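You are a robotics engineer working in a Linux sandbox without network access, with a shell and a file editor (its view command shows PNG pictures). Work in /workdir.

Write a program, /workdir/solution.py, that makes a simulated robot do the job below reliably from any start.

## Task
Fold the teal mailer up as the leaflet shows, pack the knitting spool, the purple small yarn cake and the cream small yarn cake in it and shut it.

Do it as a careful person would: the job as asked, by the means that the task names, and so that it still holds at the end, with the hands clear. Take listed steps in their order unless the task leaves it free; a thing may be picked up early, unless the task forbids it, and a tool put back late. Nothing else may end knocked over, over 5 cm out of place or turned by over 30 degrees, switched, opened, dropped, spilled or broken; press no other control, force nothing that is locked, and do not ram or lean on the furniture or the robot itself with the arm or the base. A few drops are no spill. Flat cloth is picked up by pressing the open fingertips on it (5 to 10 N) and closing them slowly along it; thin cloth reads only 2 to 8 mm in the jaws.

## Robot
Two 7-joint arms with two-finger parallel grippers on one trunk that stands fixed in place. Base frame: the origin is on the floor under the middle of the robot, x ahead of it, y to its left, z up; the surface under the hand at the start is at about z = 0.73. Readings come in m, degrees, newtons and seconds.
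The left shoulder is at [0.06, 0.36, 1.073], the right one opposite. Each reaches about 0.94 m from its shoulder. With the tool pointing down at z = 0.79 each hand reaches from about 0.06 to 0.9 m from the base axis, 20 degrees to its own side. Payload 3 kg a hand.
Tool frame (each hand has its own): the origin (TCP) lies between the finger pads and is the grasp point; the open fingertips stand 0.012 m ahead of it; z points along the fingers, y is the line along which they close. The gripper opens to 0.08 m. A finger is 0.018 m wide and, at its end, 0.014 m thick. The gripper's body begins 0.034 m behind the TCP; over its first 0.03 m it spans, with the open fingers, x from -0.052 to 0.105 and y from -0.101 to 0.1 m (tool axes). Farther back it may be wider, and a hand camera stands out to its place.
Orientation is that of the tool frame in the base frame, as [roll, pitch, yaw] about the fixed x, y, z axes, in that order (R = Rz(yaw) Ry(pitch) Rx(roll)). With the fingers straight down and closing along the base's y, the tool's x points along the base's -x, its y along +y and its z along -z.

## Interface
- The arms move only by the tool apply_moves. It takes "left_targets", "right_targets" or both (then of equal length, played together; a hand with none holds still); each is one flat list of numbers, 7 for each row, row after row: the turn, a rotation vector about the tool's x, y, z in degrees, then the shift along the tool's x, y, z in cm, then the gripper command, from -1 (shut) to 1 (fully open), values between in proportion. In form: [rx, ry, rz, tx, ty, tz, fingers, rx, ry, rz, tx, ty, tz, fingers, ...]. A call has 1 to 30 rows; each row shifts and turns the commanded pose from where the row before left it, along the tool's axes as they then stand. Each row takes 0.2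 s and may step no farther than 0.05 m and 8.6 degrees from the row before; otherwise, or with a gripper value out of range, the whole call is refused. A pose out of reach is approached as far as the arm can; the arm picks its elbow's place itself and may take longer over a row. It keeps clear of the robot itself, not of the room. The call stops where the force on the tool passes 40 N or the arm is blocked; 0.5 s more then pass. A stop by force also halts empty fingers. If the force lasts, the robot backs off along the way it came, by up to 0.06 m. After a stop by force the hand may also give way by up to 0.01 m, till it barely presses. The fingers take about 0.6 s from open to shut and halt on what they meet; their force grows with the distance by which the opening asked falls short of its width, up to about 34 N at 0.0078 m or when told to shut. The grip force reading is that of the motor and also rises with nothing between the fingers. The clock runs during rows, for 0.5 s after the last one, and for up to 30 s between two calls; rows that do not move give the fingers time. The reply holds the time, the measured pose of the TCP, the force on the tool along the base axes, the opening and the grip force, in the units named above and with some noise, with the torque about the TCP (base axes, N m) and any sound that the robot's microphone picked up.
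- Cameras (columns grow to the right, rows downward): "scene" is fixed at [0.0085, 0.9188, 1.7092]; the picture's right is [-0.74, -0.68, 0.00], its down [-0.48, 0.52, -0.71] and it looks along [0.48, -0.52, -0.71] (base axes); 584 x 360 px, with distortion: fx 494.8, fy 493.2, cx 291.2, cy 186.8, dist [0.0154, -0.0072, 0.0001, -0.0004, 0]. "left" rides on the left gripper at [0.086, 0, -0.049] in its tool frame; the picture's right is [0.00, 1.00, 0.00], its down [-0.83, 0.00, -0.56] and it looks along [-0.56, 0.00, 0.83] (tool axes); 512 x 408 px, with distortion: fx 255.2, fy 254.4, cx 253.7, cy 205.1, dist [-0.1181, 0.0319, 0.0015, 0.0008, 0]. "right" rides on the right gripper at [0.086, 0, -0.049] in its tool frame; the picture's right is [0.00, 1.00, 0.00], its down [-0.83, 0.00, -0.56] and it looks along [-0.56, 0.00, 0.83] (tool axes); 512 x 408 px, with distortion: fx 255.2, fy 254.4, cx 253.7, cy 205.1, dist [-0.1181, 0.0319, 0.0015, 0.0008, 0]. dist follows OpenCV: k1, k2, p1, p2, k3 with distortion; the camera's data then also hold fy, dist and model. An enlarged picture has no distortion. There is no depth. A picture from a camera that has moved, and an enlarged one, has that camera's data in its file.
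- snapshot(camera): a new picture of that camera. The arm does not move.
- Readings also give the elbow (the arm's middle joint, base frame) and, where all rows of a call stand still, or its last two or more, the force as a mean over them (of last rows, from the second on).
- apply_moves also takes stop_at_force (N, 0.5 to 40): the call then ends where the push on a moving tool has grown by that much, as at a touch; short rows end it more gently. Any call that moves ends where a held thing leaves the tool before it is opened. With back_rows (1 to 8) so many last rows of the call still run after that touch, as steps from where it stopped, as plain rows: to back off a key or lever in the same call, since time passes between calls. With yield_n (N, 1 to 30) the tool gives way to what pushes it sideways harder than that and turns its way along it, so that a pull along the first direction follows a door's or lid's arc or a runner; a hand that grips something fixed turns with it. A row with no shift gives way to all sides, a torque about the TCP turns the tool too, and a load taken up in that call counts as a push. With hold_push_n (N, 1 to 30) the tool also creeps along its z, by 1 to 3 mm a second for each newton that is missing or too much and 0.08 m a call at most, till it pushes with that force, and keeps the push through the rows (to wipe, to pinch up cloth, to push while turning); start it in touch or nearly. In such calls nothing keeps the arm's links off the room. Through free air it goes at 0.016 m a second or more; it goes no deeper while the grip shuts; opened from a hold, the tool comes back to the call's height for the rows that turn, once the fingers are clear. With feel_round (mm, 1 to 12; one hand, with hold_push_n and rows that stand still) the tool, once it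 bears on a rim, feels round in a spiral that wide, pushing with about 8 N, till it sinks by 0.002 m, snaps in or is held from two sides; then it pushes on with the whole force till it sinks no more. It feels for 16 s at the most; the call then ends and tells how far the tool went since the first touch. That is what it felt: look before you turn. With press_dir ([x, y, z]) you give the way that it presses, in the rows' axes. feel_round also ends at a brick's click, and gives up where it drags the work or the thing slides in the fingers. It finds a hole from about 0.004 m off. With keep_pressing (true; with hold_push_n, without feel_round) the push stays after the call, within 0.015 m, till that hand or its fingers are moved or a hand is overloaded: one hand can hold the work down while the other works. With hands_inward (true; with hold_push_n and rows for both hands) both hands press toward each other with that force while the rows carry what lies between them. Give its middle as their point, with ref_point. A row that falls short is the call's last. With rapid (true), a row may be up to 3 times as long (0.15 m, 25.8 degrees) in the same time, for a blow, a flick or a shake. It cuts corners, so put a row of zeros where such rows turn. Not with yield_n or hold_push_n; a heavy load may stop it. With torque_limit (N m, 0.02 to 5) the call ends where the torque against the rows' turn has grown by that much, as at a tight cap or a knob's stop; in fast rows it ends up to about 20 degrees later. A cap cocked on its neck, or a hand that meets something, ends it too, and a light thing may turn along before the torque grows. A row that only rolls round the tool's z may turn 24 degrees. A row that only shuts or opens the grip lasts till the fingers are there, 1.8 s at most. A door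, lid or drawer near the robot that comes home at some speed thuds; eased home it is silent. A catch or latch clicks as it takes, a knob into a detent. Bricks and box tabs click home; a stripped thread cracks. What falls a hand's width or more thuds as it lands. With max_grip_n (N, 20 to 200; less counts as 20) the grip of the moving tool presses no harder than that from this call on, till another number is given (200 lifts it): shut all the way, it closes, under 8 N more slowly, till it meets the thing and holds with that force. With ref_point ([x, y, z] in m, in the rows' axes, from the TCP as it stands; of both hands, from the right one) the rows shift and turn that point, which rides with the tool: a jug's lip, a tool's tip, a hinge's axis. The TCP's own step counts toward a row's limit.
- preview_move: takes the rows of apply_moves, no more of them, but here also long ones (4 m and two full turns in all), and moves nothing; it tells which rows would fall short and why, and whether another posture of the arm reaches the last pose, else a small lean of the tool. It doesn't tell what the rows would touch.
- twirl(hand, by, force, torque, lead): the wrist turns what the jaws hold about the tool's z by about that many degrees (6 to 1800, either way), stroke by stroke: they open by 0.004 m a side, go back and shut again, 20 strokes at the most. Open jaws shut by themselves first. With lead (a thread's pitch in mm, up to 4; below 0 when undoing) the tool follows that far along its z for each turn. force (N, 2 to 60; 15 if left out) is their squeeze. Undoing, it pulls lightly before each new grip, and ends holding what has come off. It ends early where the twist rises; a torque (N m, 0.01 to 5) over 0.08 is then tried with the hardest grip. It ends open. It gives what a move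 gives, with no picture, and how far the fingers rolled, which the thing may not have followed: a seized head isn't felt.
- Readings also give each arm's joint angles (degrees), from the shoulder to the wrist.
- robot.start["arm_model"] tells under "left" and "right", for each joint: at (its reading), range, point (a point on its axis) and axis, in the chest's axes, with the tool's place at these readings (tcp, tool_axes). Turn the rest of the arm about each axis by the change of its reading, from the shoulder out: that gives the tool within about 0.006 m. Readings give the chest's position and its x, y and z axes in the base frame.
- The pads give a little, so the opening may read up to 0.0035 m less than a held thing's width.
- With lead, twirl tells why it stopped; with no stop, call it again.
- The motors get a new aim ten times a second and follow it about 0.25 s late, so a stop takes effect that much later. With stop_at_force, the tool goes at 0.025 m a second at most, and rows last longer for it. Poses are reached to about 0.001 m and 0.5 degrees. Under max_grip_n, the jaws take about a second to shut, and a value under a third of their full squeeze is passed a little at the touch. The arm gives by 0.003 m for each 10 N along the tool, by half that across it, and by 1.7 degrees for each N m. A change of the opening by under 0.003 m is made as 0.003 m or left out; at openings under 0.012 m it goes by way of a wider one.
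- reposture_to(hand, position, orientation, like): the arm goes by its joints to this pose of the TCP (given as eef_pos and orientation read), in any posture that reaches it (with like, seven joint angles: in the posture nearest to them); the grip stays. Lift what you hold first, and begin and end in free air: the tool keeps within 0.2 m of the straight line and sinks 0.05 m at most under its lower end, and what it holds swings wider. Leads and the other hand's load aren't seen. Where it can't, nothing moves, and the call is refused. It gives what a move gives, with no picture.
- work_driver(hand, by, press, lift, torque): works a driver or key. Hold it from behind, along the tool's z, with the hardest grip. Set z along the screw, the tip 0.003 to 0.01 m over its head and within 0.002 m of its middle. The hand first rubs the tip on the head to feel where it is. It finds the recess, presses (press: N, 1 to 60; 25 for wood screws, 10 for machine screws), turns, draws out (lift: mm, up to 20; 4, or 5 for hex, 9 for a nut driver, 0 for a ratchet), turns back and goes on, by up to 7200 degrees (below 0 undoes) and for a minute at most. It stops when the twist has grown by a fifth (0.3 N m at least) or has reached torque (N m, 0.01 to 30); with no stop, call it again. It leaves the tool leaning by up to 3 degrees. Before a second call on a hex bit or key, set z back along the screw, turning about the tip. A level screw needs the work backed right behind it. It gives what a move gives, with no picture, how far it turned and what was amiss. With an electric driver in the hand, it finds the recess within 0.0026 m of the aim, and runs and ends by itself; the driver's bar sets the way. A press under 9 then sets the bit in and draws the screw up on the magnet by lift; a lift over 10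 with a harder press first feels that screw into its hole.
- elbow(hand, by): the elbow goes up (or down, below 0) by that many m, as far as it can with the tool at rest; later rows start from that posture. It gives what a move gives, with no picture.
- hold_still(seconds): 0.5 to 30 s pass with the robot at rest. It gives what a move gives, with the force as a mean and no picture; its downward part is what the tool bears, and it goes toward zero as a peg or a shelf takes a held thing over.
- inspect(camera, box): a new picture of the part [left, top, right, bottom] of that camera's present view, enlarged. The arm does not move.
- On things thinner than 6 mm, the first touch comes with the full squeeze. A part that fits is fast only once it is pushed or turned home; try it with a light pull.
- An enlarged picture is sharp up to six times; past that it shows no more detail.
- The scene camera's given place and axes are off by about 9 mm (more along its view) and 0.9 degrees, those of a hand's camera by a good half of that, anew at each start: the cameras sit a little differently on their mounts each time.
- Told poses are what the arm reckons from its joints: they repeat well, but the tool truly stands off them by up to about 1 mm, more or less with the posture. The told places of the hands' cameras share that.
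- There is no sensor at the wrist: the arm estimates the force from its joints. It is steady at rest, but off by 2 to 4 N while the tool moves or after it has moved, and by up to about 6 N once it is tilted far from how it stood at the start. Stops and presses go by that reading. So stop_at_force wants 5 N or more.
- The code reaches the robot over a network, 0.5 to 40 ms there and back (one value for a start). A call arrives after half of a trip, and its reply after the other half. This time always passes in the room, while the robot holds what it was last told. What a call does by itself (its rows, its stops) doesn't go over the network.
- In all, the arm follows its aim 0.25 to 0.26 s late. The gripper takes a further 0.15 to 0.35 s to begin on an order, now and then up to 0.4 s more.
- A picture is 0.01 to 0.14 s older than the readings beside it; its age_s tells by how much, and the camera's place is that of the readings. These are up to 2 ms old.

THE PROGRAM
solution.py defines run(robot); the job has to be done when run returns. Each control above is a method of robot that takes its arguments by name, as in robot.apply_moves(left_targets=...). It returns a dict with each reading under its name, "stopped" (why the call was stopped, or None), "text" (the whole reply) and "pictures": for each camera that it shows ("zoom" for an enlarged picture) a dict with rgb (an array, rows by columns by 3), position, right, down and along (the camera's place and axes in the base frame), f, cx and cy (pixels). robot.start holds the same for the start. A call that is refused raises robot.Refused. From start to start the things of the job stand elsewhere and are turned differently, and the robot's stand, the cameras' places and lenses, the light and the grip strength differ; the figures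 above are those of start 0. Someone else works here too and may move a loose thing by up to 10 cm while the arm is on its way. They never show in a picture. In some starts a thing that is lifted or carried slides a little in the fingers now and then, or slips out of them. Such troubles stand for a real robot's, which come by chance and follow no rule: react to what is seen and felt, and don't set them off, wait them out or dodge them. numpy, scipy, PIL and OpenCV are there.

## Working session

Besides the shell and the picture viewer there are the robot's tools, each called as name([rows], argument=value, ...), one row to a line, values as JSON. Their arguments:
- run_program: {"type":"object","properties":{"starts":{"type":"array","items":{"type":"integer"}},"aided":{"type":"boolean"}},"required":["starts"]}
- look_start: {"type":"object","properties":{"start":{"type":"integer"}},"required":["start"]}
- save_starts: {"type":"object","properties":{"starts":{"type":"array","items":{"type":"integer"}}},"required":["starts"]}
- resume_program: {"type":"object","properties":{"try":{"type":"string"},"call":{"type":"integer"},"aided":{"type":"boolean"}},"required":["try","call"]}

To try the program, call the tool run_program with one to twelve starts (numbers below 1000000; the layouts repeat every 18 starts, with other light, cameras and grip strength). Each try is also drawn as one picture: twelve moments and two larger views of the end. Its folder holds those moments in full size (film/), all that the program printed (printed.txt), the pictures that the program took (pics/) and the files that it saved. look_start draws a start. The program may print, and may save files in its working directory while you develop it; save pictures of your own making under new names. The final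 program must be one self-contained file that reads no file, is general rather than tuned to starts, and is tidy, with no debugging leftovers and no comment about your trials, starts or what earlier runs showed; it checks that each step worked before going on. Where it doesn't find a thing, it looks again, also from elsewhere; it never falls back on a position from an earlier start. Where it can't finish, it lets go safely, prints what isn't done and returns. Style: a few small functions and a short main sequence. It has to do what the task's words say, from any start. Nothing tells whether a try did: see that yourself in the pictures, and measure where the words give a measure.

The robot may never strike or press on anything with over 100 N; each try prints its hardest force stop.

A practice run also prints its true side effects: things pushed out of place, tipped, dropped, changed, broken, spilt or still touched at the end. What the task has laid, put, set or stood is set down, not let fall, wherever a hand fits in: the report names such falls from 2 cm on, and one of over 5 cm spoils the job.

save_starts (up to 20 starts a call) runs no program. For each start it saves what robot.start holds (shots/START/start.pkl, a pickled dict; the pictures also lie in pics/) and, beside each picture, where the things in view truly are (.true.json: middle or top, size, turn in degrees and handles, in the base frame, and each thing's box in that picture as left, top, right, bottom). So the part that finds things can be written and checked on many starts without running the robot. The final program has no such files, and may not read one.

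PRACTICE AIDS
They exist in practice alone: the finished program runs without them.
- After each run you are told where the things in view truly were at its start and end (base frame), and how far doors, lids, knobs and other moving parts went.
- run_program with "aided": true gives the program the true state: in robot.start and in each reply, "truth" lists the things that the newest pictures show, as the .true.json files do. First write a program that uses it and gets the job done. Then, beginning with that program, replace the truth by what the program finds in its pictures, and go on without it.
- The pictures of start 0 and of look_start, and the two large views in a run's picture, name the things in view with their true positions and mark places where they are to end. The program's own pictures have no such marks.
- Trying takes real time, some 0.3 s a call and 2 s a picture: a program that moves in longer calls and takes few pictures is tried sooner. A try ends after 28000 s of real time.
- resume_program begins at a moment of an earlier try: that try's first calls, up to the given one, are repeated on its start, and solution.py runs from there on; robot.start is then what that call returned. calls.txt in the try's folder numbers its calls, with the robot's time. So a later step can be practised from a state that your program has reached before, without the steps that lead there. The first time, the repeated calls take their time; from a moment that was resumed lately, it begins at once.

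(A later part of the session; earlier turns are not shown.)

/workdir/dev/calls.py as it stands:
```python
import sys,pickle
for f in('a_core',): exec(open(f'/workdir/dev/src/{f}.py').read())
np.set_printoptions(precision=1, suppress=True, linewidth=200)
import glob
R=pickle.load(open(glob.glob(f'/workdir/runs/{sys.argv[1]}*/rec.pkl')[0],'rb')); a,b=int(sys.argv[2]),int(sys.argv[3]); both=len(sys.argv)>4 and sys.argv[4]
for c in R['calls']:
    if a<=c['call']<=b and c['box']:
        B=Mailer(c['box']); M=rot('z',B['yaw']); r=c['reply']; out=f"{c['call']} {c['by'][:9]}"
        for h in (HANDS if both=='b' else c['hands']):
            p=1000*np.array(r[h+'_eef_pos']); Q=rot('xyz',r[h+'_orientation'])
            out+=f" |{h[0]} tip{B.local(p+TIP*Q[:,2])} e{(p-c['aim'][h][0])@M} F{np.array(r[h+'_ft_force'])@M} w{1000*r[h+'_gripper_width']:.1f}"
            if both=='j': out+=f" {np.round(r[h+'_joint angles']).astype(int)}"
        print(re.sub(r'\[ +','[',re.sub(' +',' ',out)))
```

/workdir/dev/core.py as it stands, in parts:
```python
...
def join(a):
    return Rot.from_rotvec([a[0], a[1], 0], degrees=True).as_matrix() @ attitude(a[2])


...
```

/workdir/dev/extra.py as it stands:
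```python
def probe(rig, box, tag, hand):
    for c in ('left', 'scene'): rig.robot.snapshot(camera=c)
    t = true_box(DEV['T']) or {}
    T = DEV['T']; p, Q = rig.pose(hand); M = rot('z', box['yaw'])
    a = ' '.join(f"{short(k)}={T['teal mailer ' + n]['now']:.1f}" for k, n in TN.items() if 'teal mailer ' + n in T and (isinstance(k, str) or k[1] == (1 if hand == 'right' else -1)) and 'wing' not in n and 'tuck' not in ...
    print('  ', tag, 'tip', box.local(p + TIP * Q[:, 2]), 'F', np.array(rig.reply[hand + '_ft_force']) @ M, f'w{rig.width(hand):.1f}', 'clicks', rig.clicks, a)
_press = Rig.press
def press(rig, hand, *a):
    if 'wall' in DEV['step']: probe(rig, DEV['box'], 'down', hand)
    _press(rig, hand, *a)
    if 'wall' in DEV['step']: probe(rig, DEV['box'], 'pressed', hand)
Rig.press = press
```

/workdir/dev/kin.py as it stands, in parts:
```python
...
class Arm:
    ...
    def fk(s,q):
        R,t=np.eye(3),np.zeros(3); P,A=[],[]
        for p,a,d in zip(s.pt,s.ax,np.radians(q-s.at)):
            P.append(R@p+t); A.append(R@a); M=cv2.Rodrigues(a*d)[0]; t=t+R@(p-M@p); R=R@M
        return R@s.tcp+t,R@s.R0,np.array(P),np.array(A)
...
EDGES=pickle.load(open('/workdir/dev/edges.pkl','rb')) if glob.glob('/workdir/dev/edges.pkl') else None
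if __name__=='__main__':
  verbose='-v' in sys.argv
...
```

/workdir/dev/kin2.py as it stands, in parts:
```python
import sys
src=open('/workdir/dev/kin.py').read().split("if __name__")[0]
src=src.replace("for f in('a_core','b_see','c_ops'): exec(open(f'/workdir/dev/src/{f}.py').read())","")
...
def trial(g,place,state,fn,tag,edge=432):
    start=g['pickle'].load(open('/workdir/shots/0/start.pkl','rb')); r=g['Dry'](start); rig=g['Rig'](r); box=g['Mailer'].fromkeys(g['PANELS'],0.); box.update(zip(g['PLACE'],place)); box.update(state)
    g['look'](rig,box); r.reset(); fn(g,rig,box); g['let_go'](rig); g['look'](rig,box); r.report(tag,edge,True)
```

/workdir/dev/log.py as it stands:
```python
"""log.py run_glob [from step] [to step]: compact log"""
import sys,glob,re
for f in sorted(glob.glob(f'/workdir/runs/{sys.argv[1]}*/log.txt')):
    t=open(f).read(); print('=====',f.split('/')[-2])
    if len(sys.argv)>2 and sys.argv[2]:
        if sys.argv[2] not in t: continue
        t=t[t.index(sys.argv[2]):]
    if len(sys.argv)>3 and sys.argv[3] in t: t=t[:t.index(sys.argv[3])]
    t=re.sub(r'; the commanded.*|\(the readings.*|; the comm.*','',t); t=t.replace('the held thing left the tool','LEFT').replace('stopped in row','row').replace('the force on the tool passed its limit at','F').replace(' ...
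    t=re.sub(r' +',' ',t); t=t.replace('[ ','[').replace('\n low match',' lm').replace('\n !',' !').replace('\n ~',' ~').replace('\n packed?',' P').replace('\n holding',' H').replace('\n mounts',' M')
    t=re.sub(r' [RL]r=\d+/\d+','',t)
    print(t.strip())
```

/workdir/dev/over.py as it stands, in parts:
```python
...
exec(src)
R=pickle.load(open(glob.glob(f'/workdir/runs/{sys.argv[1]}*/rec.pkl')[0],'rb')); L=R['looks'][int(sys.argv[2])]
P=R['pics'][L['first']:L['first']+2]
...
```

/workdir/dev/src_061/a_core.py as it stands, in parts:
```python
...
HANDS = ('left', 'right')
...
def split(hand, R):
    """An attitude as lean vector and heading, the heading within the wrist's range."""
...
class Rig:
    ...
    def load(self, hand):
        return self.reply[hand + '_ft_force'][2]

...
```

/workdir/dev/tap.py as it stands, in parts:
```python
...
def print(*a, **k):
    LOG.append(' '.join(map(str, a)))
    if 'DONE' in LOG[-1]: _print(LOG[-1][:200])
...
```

```bash
cd /workdir && rm dev/extra.py; cat dev/kin.py | head -60; python dev/log.py 061_start33 "packing the cream" | cut -c1-200 | head -12
```

```text
"""Joint-level dry run of the whole job on the 18 layouts: kin.py [starts...] [-v]"""
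import sys,pickle,json,glob
for f in('a_core','b_see','c_ops'): exec(open(f'/workdir/dev/src/{f}.py').read())
from scipy.spatial import cKDTree
np.set_printoptions(precision=0,suppress=True,linewidth=200)
class Arm:
    def __init__(s,m):
        s.at=np.array(m['at']); s.q=s.at.copy(); s.lo,s.hi=np.array(m['range']).T; s.pt=1000*np.array(m['point'])+[0,0,1073]; s.ax=np.array(m['axis']); s.ax/=np.linalg.norm(s.ax,axis=1)[:,None]
        s.tcp=1000*np.array(m['tcp'])+[0,0,1073]; s.R0=Rot.from_matrix(np.array(m['tool_axes']).T).as_matrix()
    def fk(s,q):
        R,t=np.eye(3),np.zeros(3); P,A=[],[]
        for p,a,d in zip(s.pt,s.ax,np.radians(q-s.at)):
            P.append(R@p+t); A.append(R@a); M=cv2.Rodrigues(a*d)[0]; t=t+R@(p-M@p); R=R@M
        return R@s.tcp+t,R@s.R0,np.array(P),np.array(A)
    def ik(s,p,R):
        q=s.q
        for _ in range(2):
            x,Q,P,A=s.fk(q); n=np.linalg.svd(np.vstack([np.cross(A,x-P).T/300,A.T]))[2][-1]
            cost=lambda q:np.sum(((q-(s.lo+s.hi)/2)/((s.hi-s.lo)/2))**6)+(max(0,35-q[5])/25)**2+0.1*(q[2]/90)**2
            q=min((q+k*n for k in(0,1,-1,4,-4)),key=cost)
        for i in range(25):
            x,Q,P,A=s.fk(q); e=np.r_[(p-x)/300,cv2.Rodrigues(R@Q.T)[0].ravel()]
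            if np.abs(e).max()<3e-4: break
            J=np.vstack([np.cross(A,x-P).T/300,A.T]); W=np.ones(7)
            for _ in range(3):
                d=np.degrees((J*W).T@np.linalg.solve((J*W)@J.T+1e-4*np.eye(6),e)); d*=min(1,10/np.abs(d).max())
                bad=((q+d<s.lo)|(q+d>s.hi))&(W>0)
                if not bad.any(): break
                W[bad]=0
            q=np.clip(q+d,s.lo,s.hi)
        s.q=q; s.P=P; return np.linalg.norm(e[:3])*300+np.degrees(np.linalg.norm(e[3:]))
g=lambda a,b,c,d,e,f:[(x,y,z) for x in np.linspace(a,b,3) for y in np.linspace(c,d,max(2,int((d-c)/15))) for z in np.linspace(e,f,4)]
HULL=np.array(g(-8,8,-54,54,-34,12)+g(-28,28,-102,102,-100,-36)+g(-52,-29,-14,14,-79,-39)+g(76,103,-13,13,-75,-45)+[(50*np.cos(a),50*np.sin(a),z) for a in np.arange(12)*np.pi/6 for z in np.arange(-260,-100,20)])
def where():
    f=sys._getframe(2)
    while f.f_code.co_name in('call','move','lift','jaws','go'): f=f.f_back
    return f.f_lineno
class Dry:
    class Refused(Exception): pass
    def __init__(s,start):
        s.A={h:Arm(start['arm_model'][h]) for h in HANDS}; s.P={h:[*s.A[h].fk(s.A[h].q)[:2],80] for h in HANDS}; s.t=0; s.reset(); s.start=s.reply()
    def reset(s): s.Q={h:[] for h in HANDS}; s.near=999; s.far=0
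    def reply(s):
        r={'clock':s.t,'stopped':None,'text':'','right_grasp_force':3}
        for h,(p,R,w) in s.P.items():
            r[h+'_eef_pos']=p/1000; r[h+'_orientation']=Rot.from_matrix(R).as_euler('xyz',degrees=True); r[h+'_gripper_width']=w/1000; r[h+'_ft_force']=[0,0,10]; r[h+'_joint angles']=s.A[h].q
        return r
    def apply_moves(s,left_targets=None,right_targets=None,**k):
        T={h:np.reshape(t,(-1,7)) for h,t in(('left',left_targets),('right',right_targets)) if t}
        for ws in zip(*T.values()):
            for h,w in zip(T,ws):
                assert np.linalg.norm(w[:3])<8.55 and np.linalg.norm(w[3:6])<5
                p,R,_=s.P[h]; p,R=p+R@w[3:6]*10,R@Rot.from_rotvec(w[:3],degrees=True).as_matrix(); s.P[h]=[p,R,40*(w[6]+1)]
                err=s.A[h].ik(p,R); s.Q[h].append(np.r_[s.A[h].q,err,np.linalg.norm(s.A[h].P[4]-s.A[h].P[0]),where()])
            A,B=(s.P[h][0]+HULL@s.P[h][1].T for h in HANDS)
            if np.linalg.norm(s.P['left'][0]-s.P['right'][0])<330: s.near=min(s.near,cKDTree(A).query(B)[0].min())
            s.far=max(s.far,*(np.r_[0,(X[:,0]-0.25*(X[:,2]-730))[(X[:,2]<960)&(X[:,1]>-50)]].max() for X in(A,B))); s.t+=0.2
        s.t+=0.5; return s.reply()
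    def hold_still(s,seconds): s.t+=seconds; return s.reply()
    def reposture_to(s,**k): s.t+=0.8; return s.reply()
===== 061_start33
packing the cream yarn cake
 seek [525 -118] err [-1. 1.] None z 0.753 tilt 0 H 41.4 5.1
 look c414 t618 q0.80 at 532,169,-77.9 err [1.1 0.1] -0.0 (-45, 23, 22, 'c', 0) (-6, -17, 22, 'c', 0) (59, -3, 20, 86, 0) P [-6.9 -19.7] [-16.1 -19.8]
the right wing
 look c438 t662 q0.77 at 533,171,-77.8 err [-0.9 0.3] -0.4 Rw=85/88 (-46, 23, 22, 'c', 0) (-6, -17, 22, 'c', 0) (58, -3, 20, 85, 0)
the left wing
 look c462 t704 q0.77 at 533,172,-78.0 err [-0.8 0.3] -0.6 Lw=89/88 (58, -4, 20, 85, 0) (-6, -17, 22, 'c', 0) (-47, 23, 22, 'c', 0)
shutting the lid ! 471 row 8 (right hand): the arm was blocked (forearm on the other arm)
 back off: row 8 (right hand): the arm was blocked (forearm on the other arm) ! 473 row 3 (right hand): the arm was blocked ! 474 row 2 (left hand): the arm was blocked (arm near the other arm)
 look c479 t731 q0.78 at 517,161,-64.7 err [-1.1 0.6] -0.3 lid=-3/-4 tuck=22/21 Ri=90/96 (67, -4, 20, 90, 45) (-47, 25, 22, 'c', 0) (-8, -16, 22, 'c', 0) ! 499 row 4 (left hand): F 42 N 
 back off: row 4 (left hand): F 42 N  lm 0.63 lm 0.49
```

```bash
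cd /workdir && cat > dev/near.py <<'E'
"""near.py run_glob: smallest distance between the two arms' centre lines, by step"""
import sys,pickle,glob
src=open('/workdir/dev/kin.py').read(); exec(src[:src.index("g=lambda")])
st=pickle.load(open('/workdir/shots/0/start.pkl','rb')); A={h:Arm(st['arm_model'][h]) for h in HANDS}
def line(h,q):
    x,Q,P,_=A[h].fk(np.array(q)); pts=[P[3],P[4]*0+P[5],P[6],x-100*Q[:,2]]
    return np.vstack([np.linspace(a,b,12) for a,b in zip(pts,pts[1:])])
if __name__=='__main__':
  for f in sorted(glob.glob(f'/workdir/runs/{sys.argv[1]}*/rec.pkl')):
    R=pickle.load(open(f,'rb')); S=R['states']; best={}
    for c in R['calls']:
        L,Rr=(line(h,c['reply'][h+'_joint angles']) for h in HANDS); D=np.linalg.norm(L[:,None]-Rr[None],axis=2); i,j=np.unravel_index(D.argmin(),D.shape)
        name=([s['name'] for s in S if s['call']<c['call']] or ['survey'])[-1].replace('the ','')[:14]
        best[name]=min(best.get(name,(999,)),(round(D.min()),c['call'],c['by'],round(i/12,1),round(j/12,1)))
    print(f.split('/')[-2],'; '.join(f'{k} {v[0]} c{v[1]} {v[2]} {v[3]}/{v[4]}' for k,v in best.items() if v[0]<190))
E
python dev/near.py 061; python dev/near.py 059;python dev/near.py 060; python - <<'E'
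import pickle,numpy as np
for r,c in (('061_start33',471),('061_start33',470)):
    R=pickle.load(open(f'/workdir/runs/{r}/rec.pkl','rb'))
    for k in R['calls']:
        if k['call']==c: print(c,*[(np.round(k['reply'][h+'_joint angles']),k['reply'][h+'_elbow']) for h in('left','right')])
E
```

```text
061_start21 shutting lid 159 c550 crease 2.9/1.9
061_start24 front wall 178 c89 hold_down 0.5/1.9; lid's crease 166 c127 let_go 0.7/2.9; back wall 148 c169 back_wall 0.8/1.9; left ears 179 c200 ears 0.9/1.8; left wall 168 c394 latch 0.9/1.8; shutting lid 154 c547 crease 2.9/1.9
061_start25 front wall 189 c145 front_wall 1.9/2.9; shutting lid 153 c565 crease 2.9/1.9
061_start31 shutting lid 154 c486 crease 2.9/1.9
061_start33 front wall 188 c73 front_wall 1.7/2.9; lid's crease 183 c99 let_go 0.8/2.9; back wall 156 c142 back_wall 0.8/1.9; left wall 169 c317 press 0.9/1.7; shutting lid 155 c471 crease 2.9/1.9
061_start35 front wall 189 c84 front_wall 1.8/2.9; lid's crease 184 c112 let_go 0.8/2.9; back wall 169 c157 back_wall 1.2/1.9; left wall 181 c333 press 1.2/2.9; shutting lid 155 c500 crease 2.9/1.9
059_start19 shutting lid 160 c422 crease 2.9/1.9
060_start20 left wall 181 c257 latch 1.3/2.9; shutting lid 155 c431 crease 2.9/1.9
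471 (array([ 96.,  36., -71., 149.,  -1., -14., -37.]), [0.1139, 0.143, 1.311]) (array([ 78.,  43., -28., 120.,  24.,   2.,  23.]), [0.1561, -0.1051, 1.2531])
470 (array([ 73.,  28., -58., 119.,  32.,  53., -82.]), [0.181, 0.2041, 1.3331]) (array([ 77.,  43., -28., 120.,  24.,   3.,  23.]), [0.157, -0.1059, 1.254])
```

```bash
cd /workdir && cat dev/over.py; python - <<'E'
import pickle
R=pickle.load(open('/workdir/runs/061_start35/rec.pkl','rb'))
for i,l in enumerate(R['looks']): print(i,l['step'],l['last']-l['first'],end='; ')
E
python dev/calls.py 061_start24 42 64 | cut -c1-120;python dev/calls.py 061_start33 42 51 | cut -c1-120
```

```text
"""over.py run look_index [true] : overlay of the model on a recorded look -> v/over.png"""
import sys,pickle,glob,time
src=''.join(open(f'/workdir/dev/src/{f}.py').read() for f in('a_core','b_see','c_ops'))+open('/workdir/dev/tap.py').read()
exec(src)
R=pickle.load(open(glob.glob(f'/workdir/runs/{sys.argv[1]}*/rec.pkl')[0],'rb')); L=R['looks'][int(sys.argv[2])]
P=R['pics'][L['first']:L['first']+2]
if len(P)>1 and (P[1]['call']-P[0]['call']>1): P=P[:1]
views=[View(p['pic'],L['mounts'][p['hand']]) for p in P]; DEV['T']={e['name']:e for p in P for e in p['truth']}
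box=Mailer(L.get('after') or L['before'])
if len(sys.argv)>3: box.update(true_box(DEV['T'])); box,q,_=refine(views,box,PLACE); print('true match',q)
out=[]
for v in views:
    im=np.uint8(255*(np.clip(v.rgb,0,255)/255)**0.6)[...,::-1].copy(); im=cv2.resize(im,None,fx=1.5,fy=1.5)
    fr=box.frames(); rows,edge,off=v.rim(fr,2); at=v.pixels(spots(fr,rows))
    for p,o in zip(at,off): cv2.circle(im,tuple(np.int32((p+.5)*1.5)),1,(0,255,0) if abs(o)<1.5 else (0,0,255),-1)
    out.append(im)
cv2.imwrite('/workdir/v/over.png',np.hstack(out))
0 the front wall 2; 1 the front wall 2; 2 the front wall 2; 3 the front wall 2; 4 the front wall 2; 5 the lid's crease 2; 6 raising the lid 2; 7 the back wall 2; 8 the left ears 2; 9 the left ears 2; 10 the right ears 2; 11 the right wall 2; 12 the left wall 2; 13 packing the knitting spool 4; 14 packing the knitting spool 2; 15 packing the purple yarn cake 4; 16 packing the cream yarn cake 4; 17 the right wing 2; 18 the left wing 2; 19 shutting the lid 2; 20 shutting the lid 2; 42 bring |r tip[186.4 -78.8 278. ] e[0.4 -0.8 -0.5] F[0.2 -1.7 0.8] w80.0
43 hold_down |l tip[-29.9 19.6 15.7] e[0.1 -0.4 -0.3] F[-1.8 2. 2.3] w80.0
44 hold_down |l tip[-30. 19.9 8.3] e[0. -0.1 0.3] F[-1.2 2.2 3.2] w80.0
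45 hold_down |l tip[-29.9 19.4 2.4] e[0.2 -0.6 3.4] F[-1.4 0.8 11.8] w80.0
46 press |l tip[-29.9 19.4 2.4] e[0.2 -0.6 4. ] F[-2. 0.7 14.7] w80.0
47 hold_down |l tip[-29.9 19.4 2.4] e[0.2 -0.6 4. ] F[-1.6 0.8 14.4] w80.0
48 slide |l tip[-35.5 -1.7 2.6] e[0. 0. 0.] F[-0.2 1.6 0.4] w80.0
49 let_go |l tip[-35.6 -1.9 5.9] e[-0.1 -0.3 -0.2] F[-0. 1.6 -0.7] w80.0
50 let_go |l tip[-35.2 -1.7 15.9] e[0.3 -0. -0.2] F[0. 1.5 -1.1] w80.0
51 let_go |l tip[-35.3 -2.2 105.7] e[0.2 -0.5 -0.4] F[0.2 2.7 -2.3] w80.0
52 look |l tip[-137.1 61.8 246.8] e[0.1 -0.6 -0.2] F[-1.4 1.7 -0.1] w80.0 |r tip[119.3 -38.1 246.3] e[-0.4 -0.4 -0.7] F[
57 bring |r tip[160.8 -110.9 278.1] e[-0.3 0.5 -0.4] F[1.2 -0.7 -0.3] w80.0
58 hold_down |l tip[-30. 19.2 16.4] e[0. -0.8 0.4] F[1.4 1.1 0.7] w80.0
59 hold_down |l tip[-29.5 19.8 8. ] e[0.5 -0.1 0. ] F[0.7 0.7 0.7] w80.0
60 hold_down |l tip[-30.1 19.8 2.3] e[-0.1 -0.2 3.3] F[-1. -1. 10.2] w80.0
61 press |l tip[-30.1 19.8 2.3] e[-0.1 -0.2 3.9] F[-1.7 -1.2 12.8] w80.0
62 hold_down |l tip[-30.1 19.8 2.3] e[-0.1 -0.2 3.9] F[-1.6 -1.6 13. ] w80.0
63 slide |l tip[-28.7 38.3 2.7] e[0. 0. 0.] F[-2.1 1.1 0.2] w80.0
64 let_go |l tip[-28.8 38.3 6. ] e[-0.1 0.1 -0.2] F[-1.7 0.9 -1.9] w80.0
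42 hold_down |l tip[-29.8 29.3 21.6] e[0.2 0.4 0.5] F[-0.2 -2.5 -0.3] w80.1
43 hold_down |l tip[-29.9 28.9 13.5] e[0.1 0.1 0.4] F[0.1 -1. 0. ] w80.1
44 hold_down |l tip[-29.8 28.9 7.8] e[0.2 0.1 3.7] F[-3.1 -4.7 11.7] w80.1
45 press |l tip[-29.8 29. 7.8] e[0.3 0.2 4.2] F[-3.3 -5. 13.1] w80.1
46 press |l tip[-29.7 29. 7.7] e[0.3 0.2 6.1] F[-4.6 -6.3 18.9] w80.1
47 hold_down |l tip[-29.3 27.9 8. ] e[0.7 4.7 6.4] F[-1. 4.2 16.3] w80.1
48 prise |r tip[38.1 -173.3 7.5] e[0.2 -0.3 0.2] F[-1.3 -0.3 0.6] w80.1
49 prise |r tip[37.9 -168. -0.1] e[-0. -0.1 0.9] F[1. -2.1 3.3] w79.9
50 prise |r tip[38.6 -165. 0. ] e[0. 0. 0.] F[-3. -0.4 -0.7] w80.1
51 back_off |r tip[38.5 -165.2 0.1] e[-0.2 -0.2 0.1] F[-3.1 -0.4 -0.7] w80.1
```

```bash
cd /workdir && ls dev dev/src && wc -l dev/src/*.py && cat dev/src/a_core.py
```

```text
dev:
aid.py
calls.py
core.py
dry.py
dry2.py
e1.py
e10.py
e2.py
e3.py
e4.py
e5.py
e6.py
e7.py
e8.py
e9.py
e9b.py
ed.py
edges.pkl
f1.py
f2.py
fdata.py
geo.py
kin.py
kin2.py
layouts.py
lib0.py
log.py
mk.py
mk.sh
near.py
ops.py
ops_043.py
over.py
r1.py
r2.py
rect.py
relook.py
see.py
sim.py
src
src_058
src_061
t0.py
t1.py
t2.py
t3.py
tap.py
v1.py
v2.py
v3.py
v4.py
v5.py

dev/src:
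a_core.py
b_see.py
c_ops.py
  213 dev/src/a_core.py
  216 dev/src/b_see.py
  599 dev/src/c_ops.py
 1028 total
"""Fold the teal mailer, pack the spool and the two yarn cakes in it, and shut it.

Lengths are in mm and angles in degrees. The hand cameras follow the mailer by fitting a hinged model
of its panels to its teal silhouette; every step is checked that way and repeated where it fell short.
Card springs back, so each crease is bent well past the angle that it is to keep.
"""
import re
from contextlib import suppress

import cv2
import numpy as np
from scipy.optimize import least_squares
from scipy.spatial.transform import Rotation as Rot

HANDS = ('left', 'right')
TABLE = 730.0   # height of the table top
TIP = 12.4      # the fingertips, ahead of the TCP
FINGER = 14.0   # thickness of a fingertip
SKIN = 1.3      # half the thickness of the card
PLACE = ('x', 'y', 'yaw')


class Trouble(Exception):
    pass


# ---------------------------------------------------------------- the arms

def rot(axis, degrees):
    return Rot.from_euler(axis, degrees, degrees=True).as_matrix()


def cs(degrees):
    return np.array([np.cos(np.radians(degrees)), np.sin(np.radians(degrees))])


def bearing(vector):
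    return np.degrees(np.arctan2(vector[1], vector[0]))


def attitude(camera, lean=0.0, toward=0.0):
    """Fingers down, the camera on the side `camera`, the wrist leaning toward the side `toward`."""
    swing = Rot.from_rotvec(np.append(cs(toward + 90), 0) * lean, degrees=True).as_matrix()
    return swing @ rot('z', camera) @ np.diag([1.0, -1.0, -1.0])


def split(hand, R):
    """An attitude as lean vector and heading, the heading within the wrist's range."""
    axis = np.cross([0, 0, -1], R[:, 2])
    swing = axis / max(np.linalg.norm(axis), 1e-12) * bearing((-R[2, 2], np.linalg.norm(axis)))
    heading = bearing(Rot.from_rotvec(-swing, degrees=True).apply(R[:, 0]))
    low = -60 if hand == 'left' else 60
    return np.append(swing[:2], (heading - low) % 360 + low)


def rows_between(a, b, n):
    """The n rows of apply_moves that lead from a to b, each given as position, split attitude and opening."""
    way = np.linspace(a, b, n + 1)
    R = Rot.from_rotvec(way[:, 3:6] * [1, 1, 0], degrees=True) * Rot.from_matrix([attitude(h) for h in way[:, 5]])
    return np.column_stack([(R[:-1].inv() * R[1:]).as_rotvec(degrees=True),
                            R[:-1].inv().apply(np.diff(way[:, :3], axis=0)) / 10,
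                            np.clip(way[1:, 6] / 40 - 1, -1, 1)])


class Rig:
    """Both arms. A way point is (TCP position, attitude, opening)."""

    def __init__(self, robot):
        self.robot, self.reply = robot, robot.start
        self.aim = {h: (*self.pose(h), 80) for h in HANDS}
        self.mounts = {h: np.zeros(6) for h in HANDS}
        self.holder, self.clicks = None, 0

    def pose(self, hand):
        return 1000 * np.array(self.reply[hand + '_eef_pos']), rot('xyz', self.reply[hand + '_orientation'])

    def width(self, hand):
        return 1000 * self.reply[hand + '_gripper_width']

    def load(self, hand):
        return self.reply[hand + '_ft_force'][2]

    def view(self, hand):
        return View(self.robot.snapshot(camera=hand)['pictures'][hand], self.mounts[hand])

    def call(self, control, **arguments):
        try:
            self.reply = getattr(self.robot, control)(**arguments)
        except self.robot.Refused as why:
            raise Trouble(why)
        self.clicks += sum(line.count('click') for line in re.findall('^heard.*', self.reply['text'], re.M))

    def wait(self, seconds):
        self.call('hold_still', seconds=seconds)

    def go(self, **ways):
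        """Move through free air and end on the exact poses: rows are relative, so their errors add up."""
        self.move(**ways)
        for hand in ways:
            p, R, _ = self.aim[hand]
            self.call('reposture_to', hand=hand, position=(p / 1000).tolist(), like=list(self.reply[hand + '_joint angles']),
                      orientation=Rot.from_matrix(R).as_euler('xyz', degrees=True).tolist())

    def plan(self, ways, step, turn):
        """For each hand the way points cut into rows, and for each row the leg that it is on."""
        points = {h: [np.r_[p, split(h, R), w] for p, R, w in [self.aim[h]] + way] for h, way in ways.items()}
        rows, legs = {h: [] for h in ways}, []
        for leg, ends in enumerate(zip(*(zip(p, p[1:]) for p in points.values()))):
            fine = np.vstack([rows_between(a, b, 8) for a, b in ends])
            turns, shifts = np.linalg.norm(fine[:, :6].reshape(-1, 2, 3), axis=2).max(0) * [8, 80]
            n = max(1, int(np.ceil(max(turns / turn, shifts / step) - 1e-6)))
            legs += [leg] * n
            for h, (a, b) in zip(ways, ends):
                rows[h].extend(rows_between(a, b, n))
        return rows, legs

    def move(self, step=45.0, turn=8.0, loose=0, **ways):
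        """Go through the way points; `loose` times the move goes on after card has slid off a finger."""
        options = {k: ways.pop(k) for k in list(ways) if k not in HANDS}
        ways = {h: w if isinstance(w, list) else [w] for h, w in ways.items()}
        ways = {h: w + w[-1:] * (max(map(len, ways.values())) - len(w)) for h, w in ways.items()}
        rows, legs = self.plan(ways, step, turn)
        for k in range(0, len(legs), 30):
            targets = {h + '_targets': np.ravel(r[k:k + 30]).tolist() for h, r in rows.items()}
            self.call('apply_moves', **targets, **options)
            why = self.reply['stopped'] or ''.join(re.findall('.*out of reach.*', self.reply['text']))
            if why:
                row = re.search(r'row (\d+)', why)
                row = min(k + int(row[1]) - 1 if row else k, len(legs) - 1)
                for h in HANDS:
                    if h in ways or h in why:
                        self.aim[h] = (*self.pose(h), 40 * (rows[h][row][6] + 1) if h in ways else self.aim[h][2])
                if loose and 'left the tool' in why:
                    return self.move(step, turn, loose - 1, **{h: w[legs[row]:] for h, w in ways.items()}, **options)
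                raise Trouble(why)
        self.aim.update({h: w[-1] for h, w in ways.items()})

    def lift(self, hand, height, **options):
        p, R, w = self.aim[hand]
        self.move(**{hand: (p + [0, 0, height], R, w)}, **options)

    def jaws(self, hand, width, rows=4):
        self.move(loose=3, **{hand: [(*self.aim[hand][:2], width)] * rows})

    def press(self, hand, newtons, unloaded):
        """Go down or up till the hand bears on what is under it with that force."""
        missing = 2.0
        for _ in range(5):
            self.lift(hand, -np.clip(missing / 3.5, -4, 4), step=3, loose=3)
            missing = newtons - (self.load(hand) - unloaded)
            if abs(missing) < 2.5:
                break


# ---------------------------------------------------------------- the mailer

def blank():
    """The mailer's panels: the panel that each hangs on, a point of its crease, the way it points, its outline."""
    def both(half):
        return half + [(-u, v) for u, v in half[::-1]]
    panels = {'base': (None, (0, 0), 0, both([(93.4, -56.5), (93.4, 56.5)])),
              'front': ('base', (0, -56.5), -90, both([(4, -100.5), (12, -111), (90.5, -111), (90.5, -56.5)])),
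              'back': ('base', (0, 56.5), 90, both([(90.5, 56.5), (90.5, 111.5)])),
              'lid': ('back', (0, 111.5), 90, both([(82, 111.5), (82, 221.2)])),
              'tuck': ('lid', (0, 221.2), 90, both([(76.8, 221.2), (76.8, 252), (71.5, 264), (58, 270)]))}
    ear = [(90, 59.5), (139, 59.5), (142, 62.5), (142, 93.5), (117, 107.3), (90, 109)]
    wing = [(81.9, 113), (99, 121.5), (114, 137.5), (127.6, 160), (127.6, 199), (81.9, 215)]
    for s in (1, -1):
        for name, parent, crease, outline in (
                ('front ear', 'front', 90, [(u, -v) for u, v in ear]),
                ('back ear', 'back', 90, ear),
                ('outer', 'base', 93.4, [(93.4, -58), (148.3, -58), (148.3, 58), (93.4, 58)]),
                ('ridge', ('outer', s), 148.3, [(148.3, -53), (155, -53), (155, 53), (148.3, 53)]),
                ('inner', ('ridge', s), 155, [(155, -53), (208, -50.2), (208, 50.2), (155, 53)]),
                ('wing', 'lid', 81.9, wing)):
            panels[name, s] = (parent, (s * crease, 0), 90 - 90 * s, [(s * u, v) for u, v in outline])
    return panels


PANELS = blank()


class Mailer(dict):
    """The mailer's x, y and yaw and each panel's fold angle.

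    In its own frame u points to its right (side s = 1; left is s = -1), v toward the lid and z up."""

    def changed(self, figures):
        return Mailer({**self, **dict(figures)})

    def world(self, point):
        return rot('z', self['yaw']) @ point + [self['x'], self['y'], TABLE]

    def local(self, point):
        return (point - self.world([0, 0, 0])) @ rot('z', self['yaw'])

    def at(self, point, R, width, tool=(0, 0, TIP)):
        """The way point that puts the tool's point `tool` at `point`."""
        R = rot('z', self['yaw']) @ R
        return self.world(point) - R @ tool, R, width

    def frames(self):
        """Each panel's place in the base frame, as a matrix on its points (u, v, w, 1)."""
        frames = {}
        for name, (parent, crease, out, _) in PANELS.items():
            T = np.eye(4)
            if parent:
                T[:3, :3] = cv2.Rodrigues(np.append(cs(out - 90), 0) * np.radians(self[name]))[0]
                T[:3, 3] = (np.eye(3) - T[:3, :3]) @ [*crease, 0]
            else:
                T[:3] = np.column_stack([rot('z', self['yaw']), [self['x'], self['y'], TABLE + SKIN]])
            frames[name] = frames[parent] @ T if parent else T
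        return frames
```

```bash
cd /workdir && cat dev/src/b_see.py
```

```text
# ---------------------------------------------------------------- seeing

def sample(image, pixels):
    return cv2.remap(image, *np.moveaxis(np.float32(pixels), -1, 0), cv2.INTER_LINEAR)


def spots(frames, rows):
    """The places of points that are given as rows (panel number, u, v, w, 1, ...)."""
    return np.einsum('nij,nj->ni', np.array(list(frames.values()))[np.int32(rows[:, 0]), :3], rows[:, 1:5])


class View:
    """A hand camera's picture, straightened, white-balanced and black where the open fingers are."""

    def __init__(self, picture, mount):
        self.K = np.array([[picture['f'], 0, picture['cx']], [0, picture['fy'], picture['cy']], [0, 0, 1]])
        self.told = 1000 * np.array(picture['position']), np.column_stack([picture[k] for k in ('right', 'down', 'along')])
        self.remount(mount)
        rgb = cv2.undistort(np.float32(picture['rgb']), self.K, np.float64(picture['dist']))
        down, right = np.indices(rgb.shape[:2]) - self.K[1::-1, 2, None, None]
        self.clear = np.float32((down < 60) | (np.abs(right) < 78))
        grey = rgb[(rgb.min(2) > 0.68 * rgb.max(2)) & (rgb.max(2) > 40) & (rgb.max(2) < 245)]
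        self.rgb = rgb * np.median(grey[:, 1:2] / grey, axis=0) * self.clear[..., None]
        r, g, b = cv2.split(cv2.GaussianBlur(self.rgb, (0, 0), 0.8))
        self.teal = np.float32((r < 0.62 * g - 1) & (b > 0.6 * g) & (b < 1.6 * g))
        self.green = self.rgb[..., 1] - self.rgb[..., 0]
        detail = np.abs(cv2.GaussianBlur(rgb[..., 1], (0, 0), 0.6) - cv2.GaussianBlur(rgb[..., 1], (0, 0), 1.4))
        self.rough = cv2.medianBlur(np.uint8(np.clip(10 * detail / np.median(detail), 0, 255)), 7) / np.float32(10)

    def remount(self, mount):
        """Shift and turn the camera from its told place."""
        place, axes = self.told
        self.place, self.axes = place + axes @ mount[:3], axes @ cv2.Rodrigues(np.radians(mount[3:]))[0]

    def pixels(self, points):
        seen = (points - self.place) @ self.axes @ self.K.T
        return seen[..., :2] / np.maximum(seen[..., 2:], 10)

    def point(self, pixel, height):
        ray = self.axes @ np.linalg.solve(self.K, [*pixel, 1])
        return self.place + ray * (TABLE + height - self.place[2]) / ray[2]

    def above(self, corner, size, height):
        """Red, green, blue and roughness on a level plane: a row for each mm of x and a column for each mm of y."""
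        x, y = np.mgrid[:size[0], :size[1]]
        pixels = self.pixels(np.dstack([x + corner[0], y + corner[1], 0 * x + TABLE + height]))
        return sample(np.dstack([self.rgb, self.rough]), pixels)

    def faces(self, frames):
        """For each panel the corners (u, v, w, 1) of the face that is turned to the camera, and their pixels."""
        for name, T in frames.items():
            face = np.array([(u, v, SKIN * np.sign(T[:3, 2] @ (self.place - T[:3, 3])), 1) for u, v in PANELS[name][3]])
            yield face, self.pixels(face @ T[:3].T)

    def silhouette(self, frames):
        mask = np.zeros(self.teal.shape, np.uint8)
        for _, corners in self.faces(frames):
            cv2.fillPoly(mask, [np.int32(16 * corners)], 1, shift=4)
        return cv2.morphologyEx(mask, cv2.MORPH_CLOSE, np.ones((3, 3), np.uint8))

    def cover(self, frames):
        """How many more teal pixels than others the mailer would cover."""
        covered = self.silhouette(frames) > 0
        return 2 * self.teal[covered].sum() - self.clear[covered].sum()

    def rim(self, frames, window):
        """Points of the silhouette's edge with their normals, the nearest teal edges along those, and how far off."""
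        rows = []
        for i, ((face, corners), T) in enumerate(zip(self.faces(frames), frames.values())):
            sight = T[:3] @ face.mean(0) - self.place
            if abs(sight @ T[:3, 2]) < 0.15 * np.linalg.norm(sight):   # seen edge-on, it shows its brown cut
                continue
            sense = np.sign(cv2.contourArea(np.float32(corners), True))
            for a, b, side in zip(face, np.roll(face, -1, 0), np.roll(corners, -1, 0) - corners):
                length = np.linalg.norm(side)
                for p in np.linspace(a, b, int(min(length, 400) / 4) + 2)[1:-1]:
                    rows.append([i, *p, *(sense * side[::-1] * [1, -1] / length)])
        rows = np.reshape(rows, (-1, 7))
        at, normal = self.pixels(spots(frames, rows)), rows[:, 5:]

        def along(image, t):
            return sample(image, at[:, None] + t[..., None] * normal[:, None])
        keep = along(self.clear * (1 - self.silhouette(frames)), np.array([2.0, 4.0])).min(1) > 0.9
        t = np.arange(-window - 2.5, window + 3)
        keep &= along(self.clear, t).min(1) > 0.9
        teal = along(self.teal, t) > 0.5
        edge = teal[:, :-3] & teal[:, 1:-2] & ~teal[:, 2:-1] & ~teal[:, 3:]
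        near = (t[1:-2] + 0.5)[np.argmin(np.abs(t[1:-2] + 0.5) + 99 * ~edge, 1)]
        green = along(self.green, near[:, None] + np.arange(-3, 2.1, 0.5))
        share = np.clip((green - green[:, -1:]) / np.maximum(green[:, :1] - green[:, -1:], 1), 0, 1)
        off = np.where(edge.any(1), near - 3.25 + 0.5 * share.sum(1), np.nan)
        return rows[keep], (at + off[:, None] * normal)[keep], off[keep]


def cover(views, box):
    frames = box.frames()
    return sum(view.cover(frames) for view in views)


def search(views, box, free):
    """Step the free figures till the model covers the teal in the views best."""
    best = cover(views, box)
    for step in (32, 16, 8, 4, 2):
        for _ in range(8):
            before = best
            for name in free:
                for sign in (1, -1) if name in PLACE else (1, -1, -2, -3):
                    trial = box.changed({name: box[name] + sign * step * (0.5 if name == 'yaw' else 1)})
                    score = cover(views, trial) if name in PLACE or -25 < trial[name] < 115 else best
                    if score > best + 25:
                        box, best = trial, score
            if best == before:
                break
    return box


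def refine(views, box, free, cameras=()):
    """Fit the model to the teal edges; `cameras` lists the views of each camera whose mount is fitted too.

    Gives the model, the share of its edge that matches, and the mounts."""
    start = np.r_[[box[name] for name in free], np.zeros(6 * len(cameras))]
    doubt = np.r_[np.full(len(free), 6.0), [5, 5, 5, 0.5, 0.5, 0.5] * len(cameras)]

    def frames_at(x):
        for group, mount in zip(cameras, x[len(free):].reshape(-1, 6)):
            for view in group:
                view.remount(mount)
        return box.changed(zip(free, x)).frames()

    def misfit(x):
        frames = frames_at(x)
        return np.concatenate([(x - start) / doubt] + [
            ((view.pixels(spots(frames, rows)) - edge) * rows[:, 5:]).sum(1)[np.isfinite(off)]
            for view, (rows, edge, off) in zip(views, rims)])
    x = start
    for window in (10, 6, 3, 2):
        rims = [view.rim(frames_at(x), window) for view in views]
        x = least_squares(misfit, x, loss='cauchy', f_scale=window / 4, max_nfev=8).x
    x[3:len(free)] = np.clip(x[3:len(free)], -30, 125)
    off = np.concatenate([view.rim(frames_at(x), 2)[2] for view in views])
    return box.changed(zip(free, x)), np.sum(np.abs(off) < 1.5) / max(len(off), 100), x[len(free):].reshape(-1, 6)


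def locate(views, box):
    """The model moved to the largest patch of teal, in the turn that suits it best."""
    count, _, stats, middles = cv2.connectedComponentsWithStats(np.uint8(views[0].teal))
    if count < 2:
        return box
    middle = views[0].point(middles[1 + np.argmax(stats[1:, 4])], 3)[:2]
    tries = [box.changed(zip(PLACE, (*middle - 50 * cs(yaw + 90), yaw))) for yaw in range(-240, 120, 15)]
    tries = sorted(tries, key=lambda b: cover(views, b))[-4:]
    return max((search(views, b, PLACE) for b in tries), key=lambda b: cover(views, b))


def fit(views, box, angles):
    """The model that suits the views, and its match; where that is poor, the mailer is sought anew."""
    free = tuple(dict.fromkeys([*PLACE, *angles, 'lid']))
    best = refine(views, search(views, box, free), free)[:2]
    if best[1] < 0.7:
        best = max(best, refine(views, search(views, locate(views, box), free), free)[:2], key=lambda found: found[1])
    return best


def table_edge(view):
    """The x of the table's near edge: the wooden floor shows before it."""
    r, g, b, _ = cv2.split(view.above((250, -400), (400, 900), 0))
    wood = np.sum(r > 1.25 * b + 5, 1) / (np.sum(r > 0.7 * g + 5, 1) + 200)
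    return 250 + np.argmax(np.convolve(wood, [-1] * 10 + [1] * 10, 'same')[:-12])


def disc(diameter):
    kernel = cv2.getStructuringElement(cv2.MORPH_ELLIPSE, (diameter, diameter))
    return np.float32(kernel) / kernel.sum()


def solid(mask, gaps, bands):
    """The mask with gaps up to that width closed, and without bands up to that width."""
    mask = cv2.morphologyEx(np.uint8(mask), cv2.MORPH_CLOSE, np.uint8(disc(gaps) > 0))
    return cv2.morphologyEx(mask, cv2.MORPH_OPEN, np.uint8(disc(bands) > 0))


def find_cake(yarn):
    """The middle of the round patch of yarn, or None."""
    fill, around = (cv2.filter2D(np.float32(yarn), -1, disc(d), borderType=cv2.BORDER_CONSTANT) for d in (57, 81))
    best = np.unravel_index(np.argmax(cv2.GaussianBlur(fill - around, (0, 0), 2)), fill.shape)
    return (np.array(best), None) if fill[best] > 0.4 else None


def find_purple(image):
    r, g, b, _ = cv2.split(cv2.GaussianBlur(image, (0, 0), 1.5))
    return find_cake((b > 1.35 * g + 2) & (r > g))


def find_cream(image):
    """Cream yarn has much the colour of the table, but is rough."""
    r, g, b, rough = cv2.split(cv2.GaussianBlur(image, (0, 0), 1.5))
    pale = (r > 0.8 * g) & (r < 1.25 * g) & (b > 0.62 * r) & (b < 1.05 * g) & (g > 12)
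    return find_cake(solid(pale & (rough > 1.4), 11, 35))


def find_spool(image):
    """The spool's middle and the way that its pegs point, or None."""
    r, g, b, _ = cv2.split(cv2.GaussianBlur(image, (0, 0), 1))
    red = solid((r * b > 1.3 * g * g + 10) & (r > 1.15 * b) & (r > 1.2 * g) | (r > 2.6 * g + 3) & (r > 2 * b), 5, 13)
    for contour in cv2.findContours(red.T.copy(), cv2.RETR_EXTERNAL, cv2.CHAIN_APPROX_NONE)[0]:
        middle, sides, angle = cv2.minAreaRect(contour)
        if 64 < max(sides) < 105 and 27 < min(sides) < 54 and cv2.contourArea(contour) > 0.78 * np.prod(sides):
            def stripes(a):
                patch = middle + np.mgrid[41:53, -13:14].T @ [cs(a), cs(a + 90)]
                return np.abs(np.diff(np.log(sample(image[..., 2], patch[..., ::-1]) + 15), axis=0)).mean()
            angle += 90 * (sides[1] > sides[0])
            angle = max((angle, angle + 180), key=stripes)
            return middle + 9.5 * cs(angle), angle
    return None
```

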